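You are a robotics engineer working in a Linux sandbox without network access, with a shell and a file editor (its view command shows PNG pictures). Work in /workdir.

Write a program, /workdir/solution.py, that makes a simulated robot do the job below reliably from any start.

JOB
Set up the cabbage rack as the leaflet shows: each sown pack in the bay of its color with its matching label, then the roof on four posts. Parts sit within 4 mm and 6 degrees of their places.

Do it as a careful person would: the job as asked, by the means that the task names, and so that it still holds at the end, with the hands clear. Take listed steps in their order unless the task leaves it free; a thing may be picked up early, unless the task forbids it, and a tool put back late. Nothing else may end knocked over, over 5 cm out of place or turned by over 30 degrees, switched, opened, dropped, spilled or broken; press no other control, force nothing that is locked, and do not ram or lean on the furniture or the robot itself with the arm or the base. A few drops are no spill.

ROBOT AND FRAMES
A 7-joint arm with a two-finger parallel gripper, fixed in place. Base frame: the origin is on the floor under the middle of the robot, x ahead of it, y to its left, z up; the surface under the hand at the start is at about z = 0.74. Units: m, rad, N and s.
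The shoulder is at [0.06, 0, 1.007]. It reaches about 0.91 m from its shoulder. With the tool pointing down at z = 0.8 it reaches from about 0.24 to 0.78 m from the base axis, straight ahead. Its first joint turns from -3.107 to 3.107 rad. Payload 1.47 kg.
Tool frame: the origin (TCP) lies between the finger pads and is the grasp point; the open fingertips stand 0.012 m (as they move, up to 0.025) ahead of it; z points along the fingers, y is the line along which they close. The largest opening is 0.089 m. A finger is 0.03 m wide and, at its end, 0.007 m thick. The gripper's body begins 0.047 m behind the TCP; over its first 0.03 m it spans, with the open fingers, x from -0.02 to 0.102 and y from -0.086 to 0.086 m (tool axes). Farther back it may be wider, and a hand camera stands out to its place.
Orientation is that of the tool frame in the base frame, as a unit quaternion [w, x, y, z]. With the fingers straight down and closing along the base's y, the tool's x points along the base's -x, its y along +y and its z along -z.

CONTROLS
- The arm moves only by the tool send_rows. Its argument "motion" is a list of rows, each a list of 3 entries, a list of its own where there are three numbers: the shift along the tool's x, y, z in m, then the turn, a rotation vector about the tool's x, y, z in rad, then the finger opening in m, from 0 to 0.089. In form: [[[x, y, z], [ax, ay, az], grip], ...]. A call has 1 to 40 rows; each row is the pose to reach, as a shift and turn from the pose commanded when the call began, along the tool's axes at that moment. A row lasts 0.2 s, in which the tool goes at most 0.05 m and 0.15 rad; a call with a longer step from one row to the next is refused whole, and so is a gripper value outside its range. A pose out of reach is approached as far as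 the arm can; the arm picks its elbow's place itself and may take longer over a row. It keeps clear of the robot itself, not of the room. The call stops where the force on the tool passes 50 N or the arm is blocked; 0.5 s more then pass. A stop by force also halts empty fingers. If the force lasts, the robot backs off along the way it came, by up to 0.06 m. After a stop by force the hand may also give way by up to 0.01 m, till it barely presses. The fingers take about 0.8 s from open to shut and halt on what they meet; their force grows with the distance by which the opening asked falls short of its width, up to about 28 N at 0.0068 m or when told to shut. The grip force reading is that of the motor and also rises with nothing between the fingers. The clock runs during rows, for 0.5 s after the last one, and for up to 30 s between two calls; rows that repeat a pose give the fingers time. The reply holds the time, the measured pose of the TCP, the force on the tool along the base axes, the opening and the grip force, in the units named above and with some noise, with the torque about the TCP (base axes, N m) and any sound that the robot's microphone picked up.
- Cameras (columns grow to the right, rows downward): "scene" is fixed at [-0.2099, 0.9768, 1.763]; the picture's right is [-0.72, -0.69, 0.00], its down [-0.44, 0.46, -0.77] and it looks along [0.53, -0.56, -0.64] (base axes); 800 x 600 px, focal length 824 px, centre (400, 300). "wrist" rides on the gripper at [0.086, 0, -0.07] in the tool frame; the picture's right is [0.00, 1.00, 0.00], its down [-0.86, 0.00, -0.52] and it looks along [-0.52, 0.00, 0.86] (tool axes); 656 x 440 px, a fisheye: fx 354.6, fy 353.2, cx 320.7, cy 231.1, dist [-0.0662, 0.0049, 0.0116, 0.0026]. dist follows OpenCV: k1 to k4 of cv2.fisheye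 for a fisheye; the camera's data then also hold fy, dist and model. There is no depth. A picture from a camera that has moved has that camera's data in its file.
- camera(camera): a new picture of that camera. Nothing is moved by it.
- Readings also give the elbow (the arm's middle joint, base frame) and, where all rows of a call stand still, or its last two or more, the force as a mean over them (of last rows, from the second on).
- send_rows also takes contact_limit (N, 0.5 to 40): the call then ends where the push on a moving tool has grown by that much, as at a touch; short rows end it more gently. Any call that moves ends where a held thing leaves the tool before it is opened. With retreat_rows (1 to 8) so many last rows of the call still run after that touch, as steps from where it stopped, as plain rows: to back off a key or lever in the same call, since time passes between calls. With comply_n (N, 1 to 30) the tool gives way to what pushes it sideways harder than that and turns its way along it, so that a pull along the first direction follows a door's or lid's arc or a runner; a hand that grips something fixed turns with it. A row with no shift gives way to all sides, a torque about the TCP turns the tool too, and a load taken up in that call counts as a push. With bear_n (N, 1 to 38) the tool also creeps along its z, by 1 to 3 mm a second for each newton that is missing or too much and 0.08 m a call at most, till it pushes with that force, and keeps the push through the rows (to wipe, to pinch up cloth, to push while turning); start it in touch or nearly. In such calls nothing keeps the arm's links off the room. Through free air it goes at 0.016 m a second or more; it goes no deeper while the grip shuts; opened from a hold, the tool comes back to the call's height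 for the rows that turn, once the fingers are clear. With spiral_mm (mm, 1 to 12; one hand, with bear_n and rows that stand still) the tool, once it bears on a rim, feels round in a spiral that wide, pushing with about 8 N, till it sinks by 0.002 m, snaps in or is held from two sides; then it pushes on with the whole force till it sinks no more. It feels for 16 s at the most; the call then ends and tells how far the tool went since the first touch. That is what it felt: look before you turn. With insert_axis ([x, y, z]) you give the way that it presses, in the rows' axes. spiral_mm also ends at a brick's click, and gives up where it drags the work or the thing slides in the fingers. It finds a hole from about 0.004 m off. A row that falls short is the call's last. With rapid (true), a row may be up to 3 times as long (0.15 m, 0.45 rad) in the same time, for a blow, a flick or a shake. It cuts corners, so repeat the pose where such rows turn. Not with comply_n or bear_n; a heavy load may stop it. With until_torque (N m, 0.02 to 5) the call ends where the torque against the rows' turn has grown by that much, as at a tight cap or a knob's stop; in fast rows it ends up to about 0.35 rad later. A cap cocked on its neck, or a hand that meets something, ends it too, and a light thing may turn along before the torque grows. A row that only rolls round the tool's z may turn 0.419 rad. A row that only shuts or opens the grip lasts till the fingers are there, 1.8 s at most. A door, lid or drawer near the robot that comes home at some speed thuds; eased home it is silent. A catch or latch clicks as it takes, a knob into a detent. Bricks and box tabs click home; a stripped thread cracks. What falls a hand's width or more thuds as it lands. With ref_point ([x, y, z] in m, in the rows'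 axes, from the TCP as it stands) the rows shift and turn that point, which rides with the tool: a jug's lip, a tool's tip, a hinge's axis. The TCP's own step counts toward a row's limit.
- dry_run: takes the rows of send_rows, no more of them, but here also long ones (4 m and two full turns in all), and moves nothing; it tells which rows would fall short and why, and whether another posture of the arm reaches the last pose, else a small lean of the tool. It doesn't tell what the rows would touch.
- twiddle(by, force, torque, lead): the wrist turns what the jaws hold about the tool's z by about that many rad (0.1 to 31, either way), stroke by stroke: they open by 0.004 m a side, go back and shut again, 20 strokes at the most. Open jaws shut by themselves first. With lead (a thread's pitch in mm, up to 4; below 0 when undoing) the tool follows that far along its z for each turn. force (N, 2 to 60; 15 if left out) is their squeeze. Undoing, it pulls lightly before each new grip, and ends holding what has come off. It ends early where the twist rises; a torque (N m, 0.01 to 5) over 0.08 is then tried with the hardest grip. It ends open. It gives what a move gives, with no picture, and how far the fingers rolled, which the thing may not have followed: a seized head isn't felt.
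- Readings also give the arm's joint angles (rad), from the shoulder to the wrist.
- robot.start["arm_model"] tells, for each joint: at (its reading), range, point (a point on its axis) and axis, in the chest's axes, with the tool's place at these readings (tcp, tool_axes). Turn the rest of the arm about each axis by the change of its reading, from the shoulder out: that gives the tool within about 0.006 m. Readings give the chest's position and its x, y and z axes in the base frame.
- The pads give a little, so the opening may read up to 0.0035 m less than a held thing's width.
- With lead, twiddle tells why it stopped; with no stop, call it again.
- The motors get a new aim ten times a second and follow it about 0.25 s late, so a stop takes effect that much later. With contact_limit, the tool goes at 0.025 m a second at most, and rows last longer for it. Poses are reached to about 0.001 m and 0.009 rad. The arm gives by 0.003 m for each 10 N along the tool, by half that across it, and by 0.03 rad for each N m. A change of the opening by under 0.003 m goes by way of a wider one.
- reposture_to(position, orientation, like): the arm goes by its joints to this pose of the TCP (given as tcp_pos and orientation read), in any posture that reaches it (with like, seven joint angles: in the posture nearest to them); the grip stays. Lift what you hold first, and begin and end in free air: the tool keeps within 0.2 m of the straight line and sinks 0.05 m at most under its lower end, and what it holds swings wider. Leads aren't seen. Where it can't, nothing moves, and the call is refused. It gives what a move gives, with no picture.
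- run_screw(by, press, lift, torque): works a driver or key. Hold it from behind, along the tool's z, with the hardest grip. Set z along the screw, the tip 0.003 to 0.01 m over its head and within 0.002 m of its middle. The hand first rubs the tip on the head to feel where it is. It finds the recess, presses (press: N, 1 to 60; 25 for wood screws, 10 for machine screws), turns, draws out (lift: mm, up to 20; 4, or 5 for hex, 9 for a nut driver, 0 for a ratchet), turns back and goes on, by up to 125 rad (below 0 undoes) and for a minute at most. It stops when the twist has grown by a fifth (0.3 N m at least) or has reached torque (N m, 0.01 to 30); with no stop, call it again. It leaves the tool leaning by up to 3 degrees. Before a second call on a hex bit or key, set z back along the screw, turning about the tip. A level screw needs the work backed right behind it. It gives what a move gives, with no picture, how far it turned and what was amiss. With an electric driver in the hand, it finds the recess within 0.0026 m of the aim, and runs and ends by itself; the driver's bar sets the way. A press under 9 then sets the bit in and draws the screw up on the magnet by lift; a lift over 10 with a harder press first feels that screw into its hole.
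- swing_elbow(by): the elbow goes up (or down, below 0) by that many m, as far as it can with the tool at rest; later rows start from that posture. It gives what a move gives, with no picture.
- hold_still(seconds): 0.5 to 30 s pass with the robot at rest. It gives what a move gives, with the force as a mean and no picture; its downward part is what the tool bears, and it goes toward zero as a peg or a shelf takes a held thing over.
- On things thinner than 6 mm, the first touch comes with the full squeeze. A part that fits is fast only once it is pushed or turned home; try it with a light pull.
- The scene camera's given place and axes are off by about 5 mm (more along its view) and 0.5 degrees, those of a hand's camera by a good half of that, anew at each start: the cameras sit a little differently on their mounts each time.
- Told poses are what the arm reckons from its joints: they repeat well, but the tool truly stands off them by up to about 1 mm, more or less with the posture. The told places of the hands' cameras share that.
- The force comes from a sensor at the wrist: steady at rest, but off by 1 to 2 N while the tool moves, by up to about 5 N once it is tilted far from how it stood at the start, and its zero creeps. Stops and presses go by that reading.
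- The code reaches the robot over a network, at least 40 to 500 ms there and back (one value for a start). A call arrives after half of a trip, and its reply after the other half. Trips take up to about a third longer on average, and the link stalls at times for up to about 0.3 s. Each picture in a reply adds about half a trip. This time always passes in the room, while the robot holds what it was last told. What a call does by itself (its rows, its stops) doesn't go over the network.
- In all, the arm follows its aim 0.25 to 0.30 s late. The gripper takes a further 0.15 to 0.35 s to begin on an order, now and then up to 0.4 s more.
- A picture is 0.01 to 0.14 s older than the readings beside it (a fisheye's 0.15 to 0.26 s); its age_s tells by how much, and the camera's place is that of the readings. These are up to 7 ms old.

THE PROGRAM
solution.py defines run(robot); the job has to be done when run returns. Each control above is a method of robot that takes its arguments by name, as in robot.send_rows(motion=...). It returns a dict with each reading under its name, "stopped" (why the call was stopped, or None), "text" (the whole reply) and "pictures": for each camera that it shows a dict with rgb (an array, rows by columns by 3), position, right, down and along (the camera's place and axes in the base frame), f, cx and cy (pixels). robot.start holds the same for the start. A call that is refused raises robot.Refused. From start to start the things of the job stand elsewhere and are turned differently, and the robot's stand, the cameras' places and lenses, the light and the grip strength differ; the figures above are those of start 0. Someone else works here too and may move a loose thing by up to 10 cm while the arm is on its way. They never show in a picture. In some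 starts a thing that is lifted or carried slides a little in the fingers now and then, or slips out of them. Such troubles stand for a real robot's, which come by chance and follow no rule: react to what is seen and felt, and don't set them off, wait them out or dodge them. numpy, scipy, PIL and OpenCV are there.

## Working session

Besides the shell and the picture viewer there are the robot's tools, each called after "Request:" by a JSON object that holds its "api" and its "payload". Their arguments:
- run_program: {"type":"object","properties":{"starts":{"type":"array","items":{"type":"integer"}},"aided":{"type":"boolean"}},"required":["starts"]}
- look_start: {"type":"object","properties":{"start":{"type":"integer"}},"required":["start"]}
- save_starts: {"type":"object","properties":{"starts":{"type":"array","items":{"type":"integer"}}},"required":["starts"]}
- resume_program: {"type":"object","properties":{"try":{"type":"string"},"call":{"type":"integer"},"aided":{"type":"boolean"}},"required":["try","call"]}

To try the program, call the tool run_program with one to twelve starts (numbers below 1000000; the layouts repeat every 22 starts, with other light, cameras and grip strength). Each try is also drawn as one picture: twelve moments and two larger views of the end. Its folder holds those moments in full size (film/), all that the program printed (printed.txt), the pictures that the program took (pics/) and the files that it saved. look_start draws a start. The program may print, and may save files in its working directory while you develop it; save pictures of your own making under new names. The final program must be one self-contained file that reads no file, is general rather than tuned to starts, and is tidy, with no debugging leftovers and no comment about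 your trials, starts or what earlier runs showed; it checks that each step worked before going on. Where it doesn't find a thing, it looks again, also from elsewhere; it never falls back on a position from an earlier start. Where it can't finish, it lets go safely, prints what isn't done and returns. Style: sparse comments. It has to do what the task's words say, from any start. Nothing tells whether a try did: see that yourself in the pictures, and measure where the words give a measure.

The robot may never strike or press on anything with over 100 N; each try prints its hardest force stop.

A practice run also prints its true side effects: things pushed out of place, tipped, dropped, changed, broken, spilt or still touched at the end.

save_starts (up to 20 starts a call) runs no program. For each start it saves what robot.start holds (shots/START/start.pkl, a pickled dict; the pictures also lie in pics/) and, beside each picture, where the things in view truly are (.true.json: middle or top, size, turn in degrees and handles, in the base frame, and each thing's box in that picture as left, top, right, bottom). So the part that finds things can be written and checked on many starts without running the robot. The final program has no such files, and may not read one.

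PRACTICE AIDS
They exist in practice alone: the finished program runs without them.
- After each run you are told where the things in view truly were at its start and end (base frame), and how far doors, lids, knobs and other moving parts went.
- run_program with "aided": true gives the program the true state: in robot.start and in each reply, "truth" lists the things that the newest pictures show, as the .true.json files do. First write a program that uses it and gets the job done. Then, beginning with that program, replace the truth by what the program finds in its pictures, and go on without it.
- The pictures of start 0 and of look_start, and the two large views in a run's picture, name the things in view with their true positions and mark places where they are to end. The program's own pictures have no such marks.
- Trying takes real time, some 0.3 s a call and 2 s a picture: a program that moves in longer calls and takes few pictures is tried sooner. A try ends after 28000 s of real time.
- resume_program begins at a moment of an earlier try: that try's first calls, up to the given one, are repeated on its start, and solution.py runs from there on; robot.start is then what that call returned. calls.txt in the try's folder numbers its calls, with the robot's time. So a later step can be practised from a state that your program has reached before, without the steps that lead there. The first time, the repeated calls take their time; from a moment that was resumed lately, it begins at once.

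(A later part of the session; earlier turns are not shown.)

Request:
{"api": "run_program", "payload": {"starts": [0,1,2,3,7,9,12,15,16,17,18], "aided": true}}

```text
start 0: the program ran to its end; ended at 542 s after 263 calls; force stops 1, the hardest at 50 N; side effects: none; picture: runs/031_start0/film.png
truly, at the start (base frame, m): rack base middle [0.547, 0.089, 0.76], turned -95.0 degrees; green cell pack middle [0.6, 0.431, 0.769], turned 80.0 degrees; green stake label middle [0.403, -0.245, 0.796], turned -119.0 degrees; red cell pack middle [0.388, 0.521, 0.769], turned 84.0 degrees; red stake label middle [0.45, -0.161, 0.796], turned -119.0 degrees; yellow cell pack middle [0.659, 0.564, 0.769], turned 53.0 degrees; yellow stake label middle [0.387, -0.273, 0.796], turned -119.0 degrees; blue cell pack middle [0.582, 0.323, 0.769], turned -81.0 degrees; blue stake label middle [0.432, -0.187, 0.796], turned -119.0 degrees; purple cell pack middle [0.427, 0.364, 0.769], turned 177.0 degrees; purple stake label middle [0.416, -0.215, 0.796], turned -119.0 degrees; roof post middle [0.624, -0.166, 0.849], turned -68.0 degrees; roof post middle [0.642, -0.21, 0.849], turned -68.0 degrees; roof post middle [0.66, -0.255, 0.849], turned -68.0 degrees; roof post middle [0.678, -0.299, 0.849], turned -68.0 degrees; rack roof middle [0.347, 0.103, 0.757], turned -90.0 degrees
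truly, at the end (base frame, m): rack base middle [0.548, 0.09, 0.76], turned -96.0 degrees; green cell pack middle [0.561, 0.204, 0.779], turned -96.0 degrees; green stake label middle [0.402, -0.244, 0.796], turned -119.0 degrees; red cell pack middle [0.555, 0.148, 0.779], turned -96.0 degrees; red stake label middle [0.448, -0.16, 0.796], turned -119.0 degrees; yellow cell pack middle [0.549, 0.089, 0.779], turned -96.0 degrees; yellow stake label middle [0.385, -0.271, 0.796], turned -119.0 degrees; blue cell pack middle [0.544, 0.031, 0.779], turned -96.0 degrees; blue stake label middle [0.462, -0.046, 0.743], turned -87.0 degrees; purple cell pack middle [0.538, -0.026, 0.779], turned -96.0 degrees; purple stake label middle [0.416, -0.215, 0.796], turned -119.0 degrees; roof post middle [0.624, -0.166, 0.849], turned -68.0 degrees; roof post middle [0.642, -0.21, 0.849], turned -68.0 degrees; roof post middle [0.66, -0.255, 0.849], turned -68.0 degrees; roof post middle [0.678, -0.299, 0.849], turned -68.0 degrees; rack roof middle [0.343, 0.101, 0.757], turned -90.0 degrees
Not done: green label, red label, yellow label, blue label, purple label, first post, second post, third post, fourth post, roof (the blue label cannot be got at).

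start 1: the program ran to its end; ended at 498 s after 265 calls; force stops 0; side effects: none; picture: runs/031_start1/film.png
truly, at the start (base frame, m): rack base middle [0.615, 0.179, 0.76], turned -85.0 degrees; green cell pack middle [0.636, 0.527, 0.769], turned 107.0 degrees; green stake label middle [0.45, -0.135, 0.796], turned -57.0 degrees; red cell pack middle [0.493, 0.448, 0.769], turned -134.0 degrees; red stake label middle [0.397, -0.055, 0.796], turned -57.0 degrees; yellow cell pack middle [0.67, 0.635, 0.769], turned -91.0 degrees; yellow stake label middle [0.467, -0.162, 0.796], turned -57.0 degrees; blue cell pack middle [0.632, 0.442, 0.769], turned -89.0 degrees; blue stake label middle [0.412, -0.083, 0.796], turned -57.0 degrees; purple cell pack middle [0.425, 0.623, 0.769], turned 22.0 degrees; purple stake label middle [0.43, -0.11, 0.796], turned -57.0 degrees; roof post middle [0.624, -0.078, 0.849], turned -73.0 degrees; roof post middle [0.638, -0.124, 0.849], turned -73.0 degrees; roof post middle [0.652, -0.17, 0.849], turned -73.0 degrees; roof post middle [0.666, -0.216, 0.849], turned -73.0 degrees; rack roof middle [0.407, 0.18, 0.757], turned -94.0 degrees
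truly, at the end (base frame, m): rack base middle [0.615, 0.179, 0.76], turned -85.0 degrees; green cell pack middle [0.603, 0.293, 0.779], turned -85.0 degrees; green stake label middle [0.45, -0.135, 0.796], turned -57.0 degrees; red cell pack middle [0.611, 0.237, 0.779], turned -85.0 degrees; red stake label middle [0.579, 0.162, 0.824], turned 2.0 degrees; yellow cell pack middle [0.616, 0.178, 0.779], turned -85.0 degrees; yellow stake label middle [0.467, -0.162, 0.796], turned -57.0 degrees; blue cell pack middle [0.62, 0.123, 0.779], turned -85.0 degrees; blue stake label middle [0.412, -0.083, 0.796], turned -57.0 degrees; purple cell pack middle [0.626, 0.063, 0.779], turned -85.0 degrees; purple stake label middle [0.43, -0.11, 0.796], turned -57.0 degrees; roof post middle [0.624, -0.078, 0.849], turned -73.0 degrees; roof post middle [0.638, -0.124, 0.849], turned -73.0 degrees; roof post middle [0.652, -0.17, 0.849], turned -73.0 degrees; roof post middle [0.666, -0.216, 0.849], turned -73.0 degrees; rack roof middle [0.407, 0.18, 0.757], turned -94.0 degrees
Not done: green label, red label, yellow label, blue label, purple label, first post, second post, third post, fourth post, roof (the red label is not to be found).

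start 2: the program ran to its end; ended at 429 s after 213 calls; force stops 0; side effects: cr label late on the floor; picture: runs/031_start2/film.png
truly, at the start (base frame, m): rack base middle [0.638, 0.131, 0.76], turned -94.0 degrees; green cell pack middle [0.805, 0.398, 0.769], turned 13.0 degrees; green stake label middle [0.422, -0.201, 0.796], turned -83.0 degrees; red cell pack middle [0.568, 0.493, 0.769], turned 18.0 degrees; red stake label middle [0.41, -0.105, 0.796], turned -83.0 degrees; yellow cell pack middle [0.702, 0.536, 0.769], turned -102.0 degrees; yellow stake label middle [0.426, -0.232, 0.796], turned -83.0 degrees; blue cell pack middle [0.629, 0.363, 0.769], turned -91.0 degrees; blue stake label middle [0.411, -0.138, 0.796], turned -83.0 degrees; purple cell pack middle [0.409, 0.531, 0.769], turned 21.0 degrees; purple stake label middle [0.416, -0.169, 0.796], turned -83.0 degrees; roof post middle [0.582, -0.141, 0.849], turned -59.0 degrees; roof post middle [0.607, -0.182, 0.849], turned -59.0 degrees; roof post middle [0.632, -0.223, 0.849], turned -59.0 degrees; roof post middle [0.656, -0.264, 0.849], turned -59.0 degrees; rack roof middle [0.403, 0.152, 0.757], turned -88.0 degrees
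truly, at the end (base frame, m): rack base middle [0.638, 0.131, 0.76], turned -94.0 degrees; green cell pack middle [0.647, 0.248, 0.779], turned -94.0 degrees; green stake label middle [0.423, -0.201, 0.796], turned -83.0 degrees; red cell pack middle [0.643, 0.187, 0.779], turned -95.0 degrees; red stake label middle [0.686, 0.183, 0.822], turned -95.0 degrees; yellow cell pack middle [0.64, 0.131, 0.779], turned -95.0 degrees; yellow stake label middle [0.427, -0.232, 0.796], turned -83.0 degrees; blue cell pack middle [0.633, 0.072, 0.779], turned -93.0 degrees; purple cell pack middle [0.629, 0.014, 0.779], turned -95.0 degrees; purple stake label middle [0.417, -0.169, 0.796], turned -83.0 degrees; roof post middle [0.582, -0.141, 0.849], turned -59.0 degrees; roof post middle [0.607, -0.182, 0.849], turned -59.0 degrees; roof post middle [0.632, -0.223, 0.849], turned -59.0 degrees; roof post middle [0.656, -0.264, 0.849], turned -59.0 degrees; rack roof middle [0.403, 0.152, 0.757], turned -88.0 degrees; label block middle [0.417, -0.169, 0.758], turned -83.0 degrees
Not done: green label, yellow label, blue label, purple label, first post, second post, third post, fourth post, roof (the blue label is not to be found).

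start 3: the program ran to its end; ended at 905 s after 462 calls; force stops 0; side effects: none; picture: runs/031_start3/film.png
truly, at the start (base frame, m): rack base middle [0.615, 0.122, 0.76], turned -88.0 degrees; green cell pack middle [0.53, 0.532, 0.769], turned -179.0 degrees; green stake label middle [0.486, -0.203, 0.796], turned -94.0 degrees; red cell pack middle [0.411, 0.412, 0.769], turned -87.0 degrees; red stake label middle [0.493, -0.107, 0.796], turned -94.0 degrees; yellow cell pack middle [0.724, 0.578, 0.769], turned 81.0 degrees; yellow stake label middle [0.484, -0.235, 0.796], turned -94.0 degrees; blue cell pack middle [0.63, 0.351, 0.769], turned -93.0 degrees; blue stake label middle [0.488, -0.139, 0.796], turned -94.0 degrees; purple cell pack middle [0.442, 0.561, 0.769], turned 179.0 degrees; purple stake label middle [0.486, -0.171, 0.796], turned -94.0 degrees; roof post middle [0.605, -0.131, 0.849], turned -99.0 degrees; roof post middle [0.598, -0.179, 0.849], turned -99.0 degrees; roof post middle [0.59, -0.226, 0.849], turned -99.0 degrees; roof post middle [0.583, -0.274, 0.849], turned -99.0 degrees; rack roof middle [0.416, 0.169, 0.757], turned -93.0 degrees
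truly, at the end (base frame, m): rack base middle [0.615, 0.122, 0.76], turned -88.0 degrees; green cell pack middle [0.611, 0.237, 0.779], turned -88.0 degrees; green stake label middle [0.655, 0.238, 0.822], turned -87.0 degrees; red cell pack middle [0.613, 0.178, 0.779], turned -88.0 degrees; red stake label middle [0.657, 0.179, 0.822], turned -88.0 degrees; yellow cell pack middle [0.615, 0.123, 0.779], turned -88.0 degrees; yellow stake label middle [0.657, 0.124, 0.822], turned -88.0 degrees; blue cell pack middle [0.618, 0.064, 0.779], turned -88.0 degrees; blue stake label middle [0.66, 0.065, 0.822], turned -88.0 degrees; purple cell pack middle [0.621, 0.007, 0.779], turned -87.0 degrees; purple stake label middle [0.663, 0.009, 0.822], turned 92.0 degrees; roof post middle [0.416, 0.423, 0.748], turned -41.0 degrees; roof post middle [0.598, -0.179, 0.849], turned -99.0 degrees; roof post middle [0.59, -0.226, 0.849], turned -99.0 degrees; roof post middle [0.583, -0.274, 0.849], turned -99.0 degrees; rack roof middle [0.415, 0.163, 0.757], turned -92.0 degrees
Not done: first post, second post, third post, fourth post, roof (the arm was stopped on its way).

start 7: the program ran to its end; ended at 797 s after 390 calls; force stops 0; side effects: none; picture: runs/031_start7/film.png
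truly, at the start (base frame, m): rack base middle [0.564, 0.216, 0.76], turned -87.0 degrees; green cell pack middle [0.591, 0.523, 0.769], turned -98.0 degrees; green stake label middle [0.346, -0.117, 0.796], turned -113.0 degrees; red cell pack middle [0.381, 0.446, 0.769], turned 77.0 degrees; red stake label middle [0.382, -0.029, 0.796], turned -113.0 degrees; yellow cell pack middle [0.687, 0.615, 0.769], turned 116.0 degrees; yellow stake label middle [0.333, -0.147, 0.796], turned -113.0 degrees; blue cell pack middle [0.557, 0.438, 0.769], turned -88.0 degrees; blue stake label middle [0.368, -0.057, 0.796], turned -113.0 degrees; purple cell pack middle [0.365, 0.586, 0.769], turned 33.0 degrees; purple stake label middle [0.355, -0.087, 0.796], turned -113.0 degrees; roof post middle [0.599, -0.087, 0.849], turned -64.0 degrees; roof post middle [0.62, -0.13, 0.849], turned -64.0 degrees; roof post middle [0.641, -0.173, 0.849], turned -64.0 degrees; roof post middle [0.662, -0.216, 0.849], turned -64.0 degrees; rack roof middle [0.384, 0.209, 0.757], turned -92.0 degrees
truly, at the end (base frame, m): rack base middle [0.564, 0.216, 0.76], turned -87.0 degrees; green cell pack middle [0.558, 0.332, 0.779], turned -87.0 degrees; green stake label middle [0.602, 0.334, 0.822], turned -87.0 degrees; red cell pack middle [0.562, 0.274, 0.779], turned -87.0 degrees; red stake label middle [0.603, 0.277, 0.822], turned -87.0 degrees; yellow cell pack middle [0.566, 0.215, 0.779], turned -87.0 degrees; yellow stake label middle [0.607, 0.217, 0.822], turned -87.0 degrees; blue cell pack middle [0.569, 0.158, 0.779], turned -87.0 degrees; blue stake label middle [0.612, 0.159, 0.822], turned -87.0 degrees; purple cell pack middle [0.572, 0.1, 0.779], turned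 -87.0 degrees; purple stake label middle [0.613, 0.103, 0.822], turned -87.0 degrees; roof post middle [0.608, 0.375, 0.853], turned 166.0 degrees; roof post middle [0.62, -0.131, 0.849], turned -63.0 degrees; roof post middle [0.641, -0.173, 0.849], turned -64.0 degrees; roof post middle [0.662, -0.216, 0.849], turned -64.0 degrees; rack roof middle [0.384, 0.209, 0.757], turned -92.0 degrees
Not done: second post, third post, fourth post, roof (no clear way).

start 9: the program ran to its end; ended at 463 s after 235 calls; force stops 0; side effects: none; picture: runs/031_start9/film.png
truly, at the start (base frame, m): rack base middle [0.545, 0.163, 0.76], turned -93.0 degrees; green cell pack middle [0.476, 0.465, 0.769], turned -87.0 degrees; green stake label middle [0.324, -0.164, 0.796], turned -87.0 degrees; red cell pack middle [0.396, 0.398, 0.769], turned -87.0 degrees; red stake label middle [0.319, -0.068, 0.796], turned -87.0 degrees; yellow cell pack middle [0.57, 0.582, 0.769], turned 110.0 degrees; yellow stake label middle [0.325, -0.196, 0.796], turned -87.0 degrees; blue cell pack middle [0.603, 0.401, 0.769], turned -88.0 degrees; blue stake label middle [0.318, -0.1, 0.796], turned -87.0 degrees; purple cell pack middle [0.383, 0.61, 0.769], turned -13.0 degrees; purple stake label middle [0.319, -0.132, 0.796], turned -87.0 degrees; roof post middle [0.649, -0.116, 0.849], turned -118.0 degrees; roof post middle [0.627, -0.159, 0.849], turned -118.0 degrees; roof post middle [0.604, -0.201, 0.849], turned -118.0 degrees; roof post middle [0.582, -0.244, 0.849], turned -118.0 degrees; rack roof middle [0.362, 0.168, 0.757], turned -86.0 degrees
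truly, at the end (base frame, m): rack base middle [0.545, 0.163, 0.76], turned -93.0 degrees; green cell pack middle [0.551, 0.279, 0.779], turned -93.0 degrees; green stake label middle [0.311, -0.215, 0.796], turned -89.0 degrees; red cell pack middle [0.55, 0.219, 0.779], turned -93.0 degrees; red stake label middle [0.459, -0.102, 0.741], turned 0.0 degrees; yellow cell pack middle [0.546, 0.164, 0.779], turned -94.0 degrees; yellow stake label middle [0.311, -0.247, 0.796], turned -89.0 degrees; blue cell pack middle [0.542, 0.103, 0.779], turned -93.0 degrees; blue stake label middle [0.312, -0.152, 0.796], turned -89.0 degrees; purple cell pack middle [0.538, 0.048, 0.779], turned -94.0 degrees; purple stake label middle [0.311, -0.183, 0.796], turned -89.0 degrees; roof post middle [0.649, -0.116, 0.849], turned -118.0 degrees; roof post middle [0.627, -0.159, 0.849], turned -118.0 degrees; roof post middle [0.604, -0.201, 0.849], turned -118.0 degrees; roof post middle [0.582, -0.244, 0.849], turned -118.0 degrees; rack roof middle [0.387, 0.078, 0.757], turned -96.0 degrees
Not done: green label, red label, yellow label, blue label, purple label, first post, second post, third post, fourth post, roof (the fingers met something on the way to the red label).

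start 12: the program ran to its end; ended at 709 s after 387 calls; force stops 0; side effects: none; picture: runs/031_start12/film.png
truly, at the start (base frame, m): rack base middle [0.538, 0.074, 0.76], turned -95.0 degrees; green cell pack middle [0.62, 0.44, 0.769], turned -93.0 degrees; green stake label middle [0.397, -0.26, 0.796], turned -91.0 degrees; red cell pack middle [0.412, 0.604, 0.769], turned 62.0 degrees; red stake label middle [0.398, -0.164, 0.796], turned -91.0 degrees; yellow cell pack middle [0.326, 0.39, 0.769], turned 11.0 degrees; yellow stake label middle [0.396, -0.292, 0.796], turned -91.0 degrees; blue cell pack middle [0.594, 0.343, 0.769], turned -70.0 degrees; blue stake label middle [0.395, -0.196, 0.796], turned -91.0 degrees; purple cell pack middle [0.471, 0.433, 0.769], turned -10.0 degrees; purple stake label middle [0.395, -0.227, 0.796], turned -91.0 degrees; roof post middle [0.712, -0.159, 0.849], turned -106.0 degrees; roof post middle [0.699, -0.205, 0.849], turned -106.0 degrees; roof post middle [0.686, -0.252, 0.849], turned -106.0 degrees; roof post middle [0.672, -0.298, 0.849], turned -106.0 degrees; rack roof middle [0.35, 0.062, 0.757], turned -91.0 degrees
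truly, at the end (base frame, m): rack base middle [0.538, 0.074, 0.76], turned -95.0 degrees; green cell pack middle [0.546, 0.188, 0.779], turned -95.0 degrees; green stake label middle [0.589, 0.184, 0.822], turned -95.0 degrees; red cell pack middle [0.542, 0.131, 0.779], turned -95.0 degrees; yellow cell pack middle [0.537, 0.073, 0.779], turned -95.0 degrees; blue cell pack middle [0.533, 0.015, 0.779], turned -95.0 degrees; purple cell pack middle [0.527, -0.042, 0.779], turned -94.0 degrees; roof post middle [0.576, -0.086, 0.853], turned -95.0 degrees; roof post middle [0.602, 0.225, 0.853], turned 10.0 degrees; roof post middle [0.499, 0.234, 0.853], turned -35.0 degrees; roof post middle [0.473, -0.077, 0.853], turned 176.0 degrees; rack roof middle [0.537, 0.073, 0.952], turned -95.0 degrees; leaflet middle [0.814, 0.13, 0.873], turned -84.0 degrees
The cabbage rack is set up.

start 15: the program ran to its end; ended at 654 s after 355 calls; force stops 0; side effects: none; picture: runs/031_start15/film.png
truly, at the start (base frame, m): rack base middle [0.437, 0.401, 0.76], turned -46.0 degrees; green cell pack middle [0.254, 0.587, 0.769], turned -62.0 degrees; green stake label middle [0.568, 0.069, 0.796], turned -68.0 degrees; red cell pack middle [0.13, 0.424, 0.769], turned 120.0 degrees; red stake label middle [0.531, 0.158, 0.796], turned -68.0 degrees; yellow cell pack middle [0.091, 0.619, 0.769], turned -13.0 degrees; yellow stake label middle [0.58, 0.04, 0.796], turned -68.0 degrees; blue cell pack middle [0.139, 0.8, 0.769], turned -68.0 degrees; blue stake label middle [0.541, 0.128, 0.796], turned -68.0 degrees; purple cell pack middle [0.044, 0.505, 0.769], turned -125.0 degrees; purple stake label middle [0.553, 0.098, 0.796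], turned -68.0 degrees; roof post middle [0.617, 0.198, 0.849], turned -41.0 degrees; roof post middle [0.654, 0.166, 0.849], turned -41.0 degrees; roof post middle [0.69, 0.135, 0.849], turned -41.0 degrees; roof post middle [0.727, 0.104, 0.849], turned -41.0 degrees; rack roof middle [0.309, 0.273, 0.757], turned -51.0 degrees
truly, at the end (base frame, m): rack base middle [0.472, 0.374, 0.76], turned -38.0 degrees; green cell pack middle [0.38, 0.448, 0.779], turned -38.0 degrees; green stake label middle [0.568, 0.069, 0.796], turned -68.0 degrees; red cell pack middle [0.426, 0.412, 0.779], turned -38.0 degrees; red stake label middle [0.455, 0.444, 0.822], turned -38.0 degrees; yellow cell pack middle [0.471, 0.376, 0.779], turned -38.0 degrees; yellow stake label middle [0.58, 0.04, 0.796], turned -68.0 degrees; blue cell pack middle [0.515, 0.338, 0.779], turned -38.0 degrees; blue stake label middle [0.48, 0.237, 0.741], turned -111.0 degrees; purple cell pack middle [0.563, 0.304, 0.779], turned -38.0 degrees; purple stake label middle [0.554, 0.098, 0.796], turned -68.0 degrees; roof post middle [0.617, 0.198, 0.849], turned -41.0 degrees; roof post middle [0.654, 0.166, 0.849], turned -41.0 degrees; roof post middle [0.69, 0.135, 0.849], turned -41.0 degrees; roof post middle [0.727, 0.104, 0.849], turned -41.0 degrees; rack roof middle [0.301, 0.266, 0.757], turned -54.0 degrees
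Not done: green label, yellow label, blue label, purple label, first post, second post, third post, fourth post, roof (the arm was stopped on its way).

start 16: the program ran to its end; ended at 601 s after 317 calls; force stops 0; side effects: cr label early on the floor; picture: runs/031_start16/film.png
truly, at the start (base frame, m): rack base middle [0.545, 0.187, 0.76], turned -89.0 degrees; green cell pack middle [0.508, 0.581, 0.769], turned -104.0 degrees; green stake label middle [0.348, -0.115, 0.796], turned -87.0 degrees; red cell pack middle [0.351, 0.437, 0.769], turned -100.0 degrees; red stake label middle [0.343, -0.019, 0.796], turned -87.0 degrees; yellow cell pack middle [0.54, 0.719, 0.769], turned -77.0 degrees; yellow stake label middle [0.349, -0.147, 0.796], turned -87.0 degrees; blue cell pack middle [0.591, 0.439, 0.769], turned -87.0 degrees; blue stake label middle [0.342, -0.051, 0.796], turned -87.0 degrees; purple cell pack middle [0.348, 0.605, 0.769], turned 26.0 degrees; purple stake label middle [0.344, -0.083, 0.796], turned -87.0 degrees; roof post middle [0.557, -0.05, 0.849], turned -83.0 degrees; roof post middle [0.563, -0.098, 0.849], turned -83.0 degrees; roof post middle [0.568, -0.146, 0.849], turned -83.0 degrees; roof post middle [0.574, -0.193, 0.849], turned -83.0 degrees; rack roof middle [0.363, 0.203, 0.757], turned -85.0 degrees
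truly, at the end (base frame, m): rack base middle [0.545, 0.187, 0.76], turned -89.0 degrees; green cell pack middle [0.543, 0.303, 0.779], turned -89.0 degrees; green stake label middle [0.31, 0.131, 0.001], turned -93.0 degrees; red cell pack middle [0.543, 0.246, 0.779], turned -89.0 degrees; red stake label middle [0.586, 0.248, 0.822], turned -88.0 degrees; yellow cell pack middle [0.544, 0.188, 0.779], turned -89.0 degrees; yellow stake label middle [0.345, -0.147, 0.796], turned -87.0 degrees; blue cell pack middle [0.546, 0.128, 0.779], turned -89.0 degrees; blue stake label middle [0.588, 0.13, 0.822], turned -89.0 degrees; purple cell pack middle [0.547, 0.07, 0.779], turned -89.0 degrees; purple stake label middle [0.59, 0.073, 0.822], turned -89.0 degrees; roof post middle [0.557, -0.05, 0.849], turned -83.0 degrees; roof post middle [0.563, -0.098, 0.849], turned -83.0 degrees; roof post middle [0.568, -0.146, 0.849], turned -83.0 degrees; roof post middle [0.574, -0.193, 0.849], turned -83.0 degrees; rack roof middle [0.363, 0.203, 0.757], turned -85.0 degrees
Not done: green label, yellow label, first post, second post, third post, fourth post, roof (the green label is not to be found).

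start 17: the program ran to its end; ended at 937 s after 453 calls; force stops 0; side effects: none; picture: runs/031_start17/film.png
truly, at the start (base frame, m): rack base middle [0.662, 0.159, 0.76], turned -92.0 degrees; green cell pack middle [0.694, 0.498, 0.769], turned -88.0 degrees; green stake label middle [0.579, -0.163, 0.796], turned -90.0 degrees; red cell pack middle [0.433, 0.384, 0.769], turned -87.0 degrees; red stake label middle [0.58, -0.067, 0.796], turned -90.0 degrees; yellow cell pack middle [0.596, 0.609, 0.769], turned -109.0 degrees; yellow stake label middle [0.579, -0.195, 0.796], turned -90.0 degrees; blue cell pack middle [0.722, 0.417, 0.769], turned -110.0 degrees; blue stake label middle [0.577, -0.099, 0.796], turned -90.0 degrees; purple cell pack middle [0.457, 0.503, 0.769], turned -137.0 degrees; purple stake label middle [0.577, -0.131, 0.796], turned -90.0 degrees; roof post middle [0.671, -0.107, 0.849], turned -74.0 degrees; roof post middle [0.684, -0.153, 0.849], turned -74.0 degrees; roof post middle [0.698, -0.199, 0.849], turned -74.0 degrees; roof post middle [0.711, -0.245, 0.849], turned -74.0 degrees; rack roof middle [0.461, 0.165, 0.757], turned -92.0 degrees
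truly, at the end (base frame, m): rack base middle [0.662, 0.159, 0.76], turned -92.0 degrees; green cell pack middle [0.667, 0.275, 0.779], turned -92.0 degrees; green stake label middle [0.71, 0.272, 0.822], turned -93.0 degrees; red cell pack middle [0.666, 0.217, 0.779], turned -92.0 degrees; red stake label middle [0.709, 0.216, 0.822], turned 88.0 degrees; yellow cell pack middle [0.662, 0.16, 0.779], turned -92.0 degrees; yellow stake label middle [0.704, 0.158, 0.822], turned -92.0 degrees; blue cell pack middle [0.659, 0.099, 0.779], turned -92.0 degrees; blue stake label middle [0.702, 0.098, 0.822], turned 88.0 degrees; purple cell pack middle [0.657, 0.043, 0.779], turned -90.0 degrees; purple stake label middle [0.7, 0.044, 0.822], turned -91.0 degrees; roof post middle [0.719, 0.313, 0.853], turned 137.0 degrees; roof post middle [0.708, 0.001, 0.853], turned -62.0 degrees; roof post middle [0.615, 0.317, 0.853], turned -24.0 degrees; roof post middle [0.604, 0.005, 0.853], turned -62.0 degrees; rack roof middle [0.663, 0.159, 0.952], turned -92.0 degrees
The cabbage rack is set up.

start 18: the program ran to its end; ended at 629 s after 331 calls; force stops 0; side effects: none; picture: runs/031_start18/film.png
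truly, at the start (base frame, m): rack base middle [0.609, 0.192, 0.76], turned -77.0 degrees; green cell pack middle [0.664, 0.538, 0.769], turned -79.0 degrees; green stake label middle [0.436, -0.145, 0.796], turned -92.0 degrees; red cell pack middle [0.41, 0.422, 0.769], turned -60.0 degrees; red stake label middle [0.44, -0.049, 0.796], turned -92.0 degrees; yellow cell pack middle [0.51, 0.644, 0.769], turned -31.0 degrees; yellow stake label middle [0.435, -0.177, 0.796], turned -92.0 degrees; blue cell pack middle [0.613, 0.459, 0.769], turned -80.0 degrees; blue stake label middle [0.436, -0.081, 0.796], turned -92.0 degrees; purple cell pack middle [0.407, 0.563, 0.769], turned 171.0 degrees; purple stake label middle [0.435, -0.113, 0.796], turned -92.0 degrees; roof post middle [0.633, -0.09, 0.849], turned -113.0 degrees; roof post middle [0.614, -0.134, 0.849], turned -113.0 degrees; roof post middle [0.595, -0.178, 0.849], turned -113.0 degrees; roof post middle [0.576, -0.222, 0.849], turned -113.0 degrees; rack roof middle [0.398, 0.178, 0.757], turned -88.0 degrees
truly, at the end (base frame, m): rack base middle [0.609, 0.192, 0.76], turned -77.0 degrees; green cell pack middle [0.582, 0.303, 0.779], turned -77.0 degrees; green stake label middle [0.625, 0.314, 0.822], turned -76.0 degrees; red cell pack middle [0.597, 0.25, 0.779], turned -77.0 degrees; red stake label middle [0.64, 0.26, 0.822], turned -77.0 degrees; yellow cell pack middle [0.609, 0.191, 0.779], turned -77.0 degrees; yellow stake label middle [0.433, -0.177, 0.796], turned -92.0 degrees; blue cell pack middle [0.623, 0.134, 0.779], turned -77.0 degrees; blue stake label middle [0.664, 0.143, 0.822], turned -77.0 degrees; purple cell pack middle [0.635, 0.08, 0.779], turned -77.0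 degrees; purple stake label middle [0.676, 0.091, 0.822], turned -77.0 degrees; roof post middle [0.633, -0.09, 0.849], turned -113.0 degrees; roof post middle [0.614, -0.134, 0.849], turned -113.0 degrees; roof post middle [0.595, -0.178, 0.849], turned -113.0 degrees; roof post middle [0.576, -0.222, 0.849], turned -113.0 degrees; rack roof middle [0.398, 0.178, 0.757], turned -88.0 degrees
Not done: yellow label, first post, second post, third post, fourth post, roof (the yellow label is not to be found).
```

```bash
cd /workdir; for s in 0 9 15; do echo == $s; sed -n '/SABOTAGE/,$p' runs/031_start$s/notes.txt | grep -E "plan|gripped|SETBACK|LOST|hunted|nudge|CRASH|STOP" | grep -v sabotage | sed -E 's/ label//; s/\[[-0-9.e ]*\]$//' | cut -c1-150 | head -19; done
```

```text
== 0
155 334s SETBACK the arm was stopped on its way
156 336s LOST blue 
167 353s    hunted blue 0.65 [0.433 0.0673 0.769] [-0.204 0.943 0.263] T[-0.2 1.3 1.7 y0.5 t74]
167 353s    nudge blue [0.436 0.062 0.797] [9.36 -0 0] True 
172 368s    STOP None [0.418 0.0247 0.778] [0.414 0.0226 0.798] [2.2 3 13.2] 0 
173 370s    STOP None [0.417 0.0301 0.796] [0.422 0.0316 0.803] [-0.2 -0.2 -0.2] 0 
184 386s    hunted blue 0.646 [0.433 0.056 0.75] [0.14 0.974 -0.18] T[0.5 2.0 0.2 y-0.0 t99]
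184 386s    nudge blue [0.431 0.0584 0.779] [69 -0 0] True 
189 402s    STOP stopped in row 6: the force on the tool passed its limit at 50 N (the readings are from after the stop); the commanded pose is now th
201 421s    hunted blue 0.647 [0.444 0.0193 0.762] [0.122 0.973 -0.194] T[1.6 8.3 12.8 y-1.9 t99]!tilt101
201 421s    nudge blue [0.446 0.0217 0.789] [3.21 -0 0] True 
213 442s    hunted blue 0.81 [0.462 -0.0444 0.745] [0 1 -0] T[0.1 1.6 2.3 y0.2 t91]
213 442s    nudge blue [0.429 -0.0471 0.775] [-7.27 20 0] True 
225 465s    hunted blue 0.788 [0.463 -0.0437 0.746] [-0 -1 0] T[0.5 2.3 3.0 y1.8 t91]
225 465s    nudge blue [0.419 -0.0538 0.774] [-7.39 40 15] True 
239 494s    hunted blue 0.804 [0.462 -0.0438 0.745] [0 -1 -0] T[-0.1 2.2 1.5 y1.9 t91]
239 494s    nudge blue [0.419 -0.0374 0.773] [-7.09 40 -15] True 
253 523s    hunted blue 0.812 [0.462 -0.0448 0.745] [-0 1 -0] T[0.2 1.2 1.8 y-0.7 t91]
253 523s SETBACK the blue cannot be got at
== 9
123 252s SETBACK the arm was stopped on its way
124 254s LOST red 
135 269s    hunted red 0.669 [0.453 0.0055 0.747] [0.507 0.861 -0.0283] T[0.8 -0.5 -0.2 y-1.3 t90]!tilt92
135 269s    nudge red [0.438 0.0068 0.777] [-89 -0 15] True 
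141 290s    STOP None [0.439 -0.0953 0.795] [0.441 -0.0953 0.8] [-0.4 0.1 0] 0 
152 308s    hunted red 0.669 [0.463 0.005 0.741] [-0 -1 -0] T[0.9 0.0 0.0 y0.9 t90]
152 308s    nudge red [0.46 -0.0323 0.767] [-4.62 -0 0] True 
158 327s    STOP None [0.459 -0.135 0.784] [0.463 -0.133 0.791] [-0.2 0.2 0] 0 
169 342s    hunted red 0.564 [0.46 -0.102 0.741] [0 1 0] T[1.3 0.1 0.0 y0.3 t90]
169 342s    plan red 0 0.004 [0 33.4 88.4] [-89.7 40 -0] 0.022 True
175 357s SETBACK the fingers met something on the way to the red
189 378s    hunted red 0.56 [0.46 -0.102 0.741] [0 1 -0] T[1.4 -0.1 0.0 y0.3 t90]
189 378s    plan red 0 0.004 [0 33.6 86.1] [-89.7 28 -0] 0.022 True
195 393s SETBACK the fingers met something on the way to the red
207 409s    hunted red 0.568 [0.46 -0.102 0.741] [0 1 -0] T[1.4 -0.2 0.0 y0.2 t90]
207 409s    plan red 1 0.004 [0 29 80] [-89.8 -0 -0] 0.022 True
213 424s SETBACK the fingers met something on the way to the red
225 440s    hunted red 0.559 [0.461 -0.102 0.741] [0 1 -0] T[1.5 -0.0 0.0 y0.4 t90]
225 440s    plan red 1 0.004 [0 29 80] [90.4 -0 0] 0.022 True
== 15
160 298s SETBACK the arm was stopped on its way
161 299s LOST blue 
172 314s    hunted blue 0.482 [0.433 0.308 0.753] [-0 1 0] T[10.2 15.1 -27.1 y10.2 t39]!tilt90
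172 314s    nudge blue [0.422 0.289 0.779] [129 -0 0] True 
184 338s    hunted blue 0.492 [0.443 0.301 0.756] [0 1 -0] T[18.5 7.0 -23.0 y-13.2 t40]!tilt90
184 338s    nudge blue [0.406 0.281 0.782] [39.1 -0 0] True 
196 358s    hunted blue 0.843 [0.426 0.295 0.78] [0.0408 0.648 0.761] T[2.4 1.4 1.1 y-0.3 t40]
196 358s    nudge blue [0.425 0.3 0.81] [129 -0 0] True 
201 374s    STOP None [0.448 0.261 0.801] [0.447 0.26 0.817] [0.1 0.3 -0.3] 0 
213 392s    hunted blue 0.809 [0.434 0.288 0.779] [0.326 0.608 0.724] T[3.2 0.8 1.3 y-0.6 t43]
213 392s    nudge blue [0.432 0.29 0.811] [38.7 0 15] True 
227 417s    hunted blue 0.828 [0.434 0.287 0.779] [0.162 0.653 0.739] T[2.6 0.9 1.2 y-0.8 t42]
229 423s    nudge blue [0.447 0.287 0.827] [37.4 40 15] True 
243 446s    hunted blue 0.826 [0.433 0.287 0.78] [0.167 0.657 0.735] T[2.5 1.2 1.9 y-0.9 t42]
243 446s    nudge blue [0.435 0.298 0.828] [68.1 40 -15] True 
259 475s    hunted blue 0.83 [0.433 0.287 0.78] [0.168 0.659 0.733] T[2.4 1.1 1.7 y-1.2 t42]
259 475s    nudge blue [0.42 0.286 0.795] [38.5 -0 0] True 
273 499s    hunted blue 0.832 [0.434 0.287 0.779] [0.13 0.661 0.739] T[2.7 0.6 1.2 y-0.3 t42]
273 499s    nudge blue [0.42 0.274 0.794] [38.2 40 15] True 
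```

```bash
cd /workdir && ls && wc -l src/* && cat build.sh
```

```text
__pycache__
base.py
build.sh
cal.py
e1.py
ed.py
exp1.py
exp2.py
exp3.py
exp4.py
lg.py
meas.py
meas2.py
meas3.py
mont.py
off.py
old
par0.npy
pics
runs
shots
solution.py
src
start0
stats.py
summ.sh
tf.py
tf1.py
tf2.py
th1.py
th2.py
th3.py
th4.py
tj.py
tj2.py
tl1.py
tl2.py
tl3.py
tl4.py
tm.py
tmp
tp1.py
tp2.py
tp3.py
ts1.py
ts2.py
tt.py
tv1.py
vis0.py
    90 src/dev.py
   208 src/p0_parts.py
   400 src/p1_vision.py
   215 src/p1z_skin.py
   198 src/p2_arm.py
   330 src/p3_job.py
   236 src/p3z_plan.py
   457 src/p4_steps.py
  2134 total
#!/bin/bash
# ./build.sh | ./build.sh final | ./build.sh RUN_FOLDER CALL (state for resume_program)
cd /workdir
if [ "$1" = final ]; then cat src/p[0-9]*.py | grep -v '# DEV$' > solution.py; else cat src/p[0-9]*.py src/dev.py > solution.py; fi
if [ -n "$2" ]; then echo >> solution.py; echo "_N0[0] = $2" >> solution.py; echo "_RESUME = $(grep "^$2 " runs/$1/states.txt | tail -1 | cut -d' ' -f2-)" >> solution.py; fi
python3 -m py_compile solution.py && wc -l solution.py
# SAB="{'post':(4,2)},seed,(lo,hi)" ./build.sh ... : deliberate drops (dev only)
if [ -n "$SAB" ]; then echo >> solution.py; echo "_SABOTAGE, _SEED, _ROWS = $SAB" >> solution.py; fi
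if [ -n "$ONLY" ]; then echo >> solution.py; echo "PARTS[$ONLY:] = []; _LIMIT[0] = ${LIMIT:-1100}" >> solution.py; fi
```

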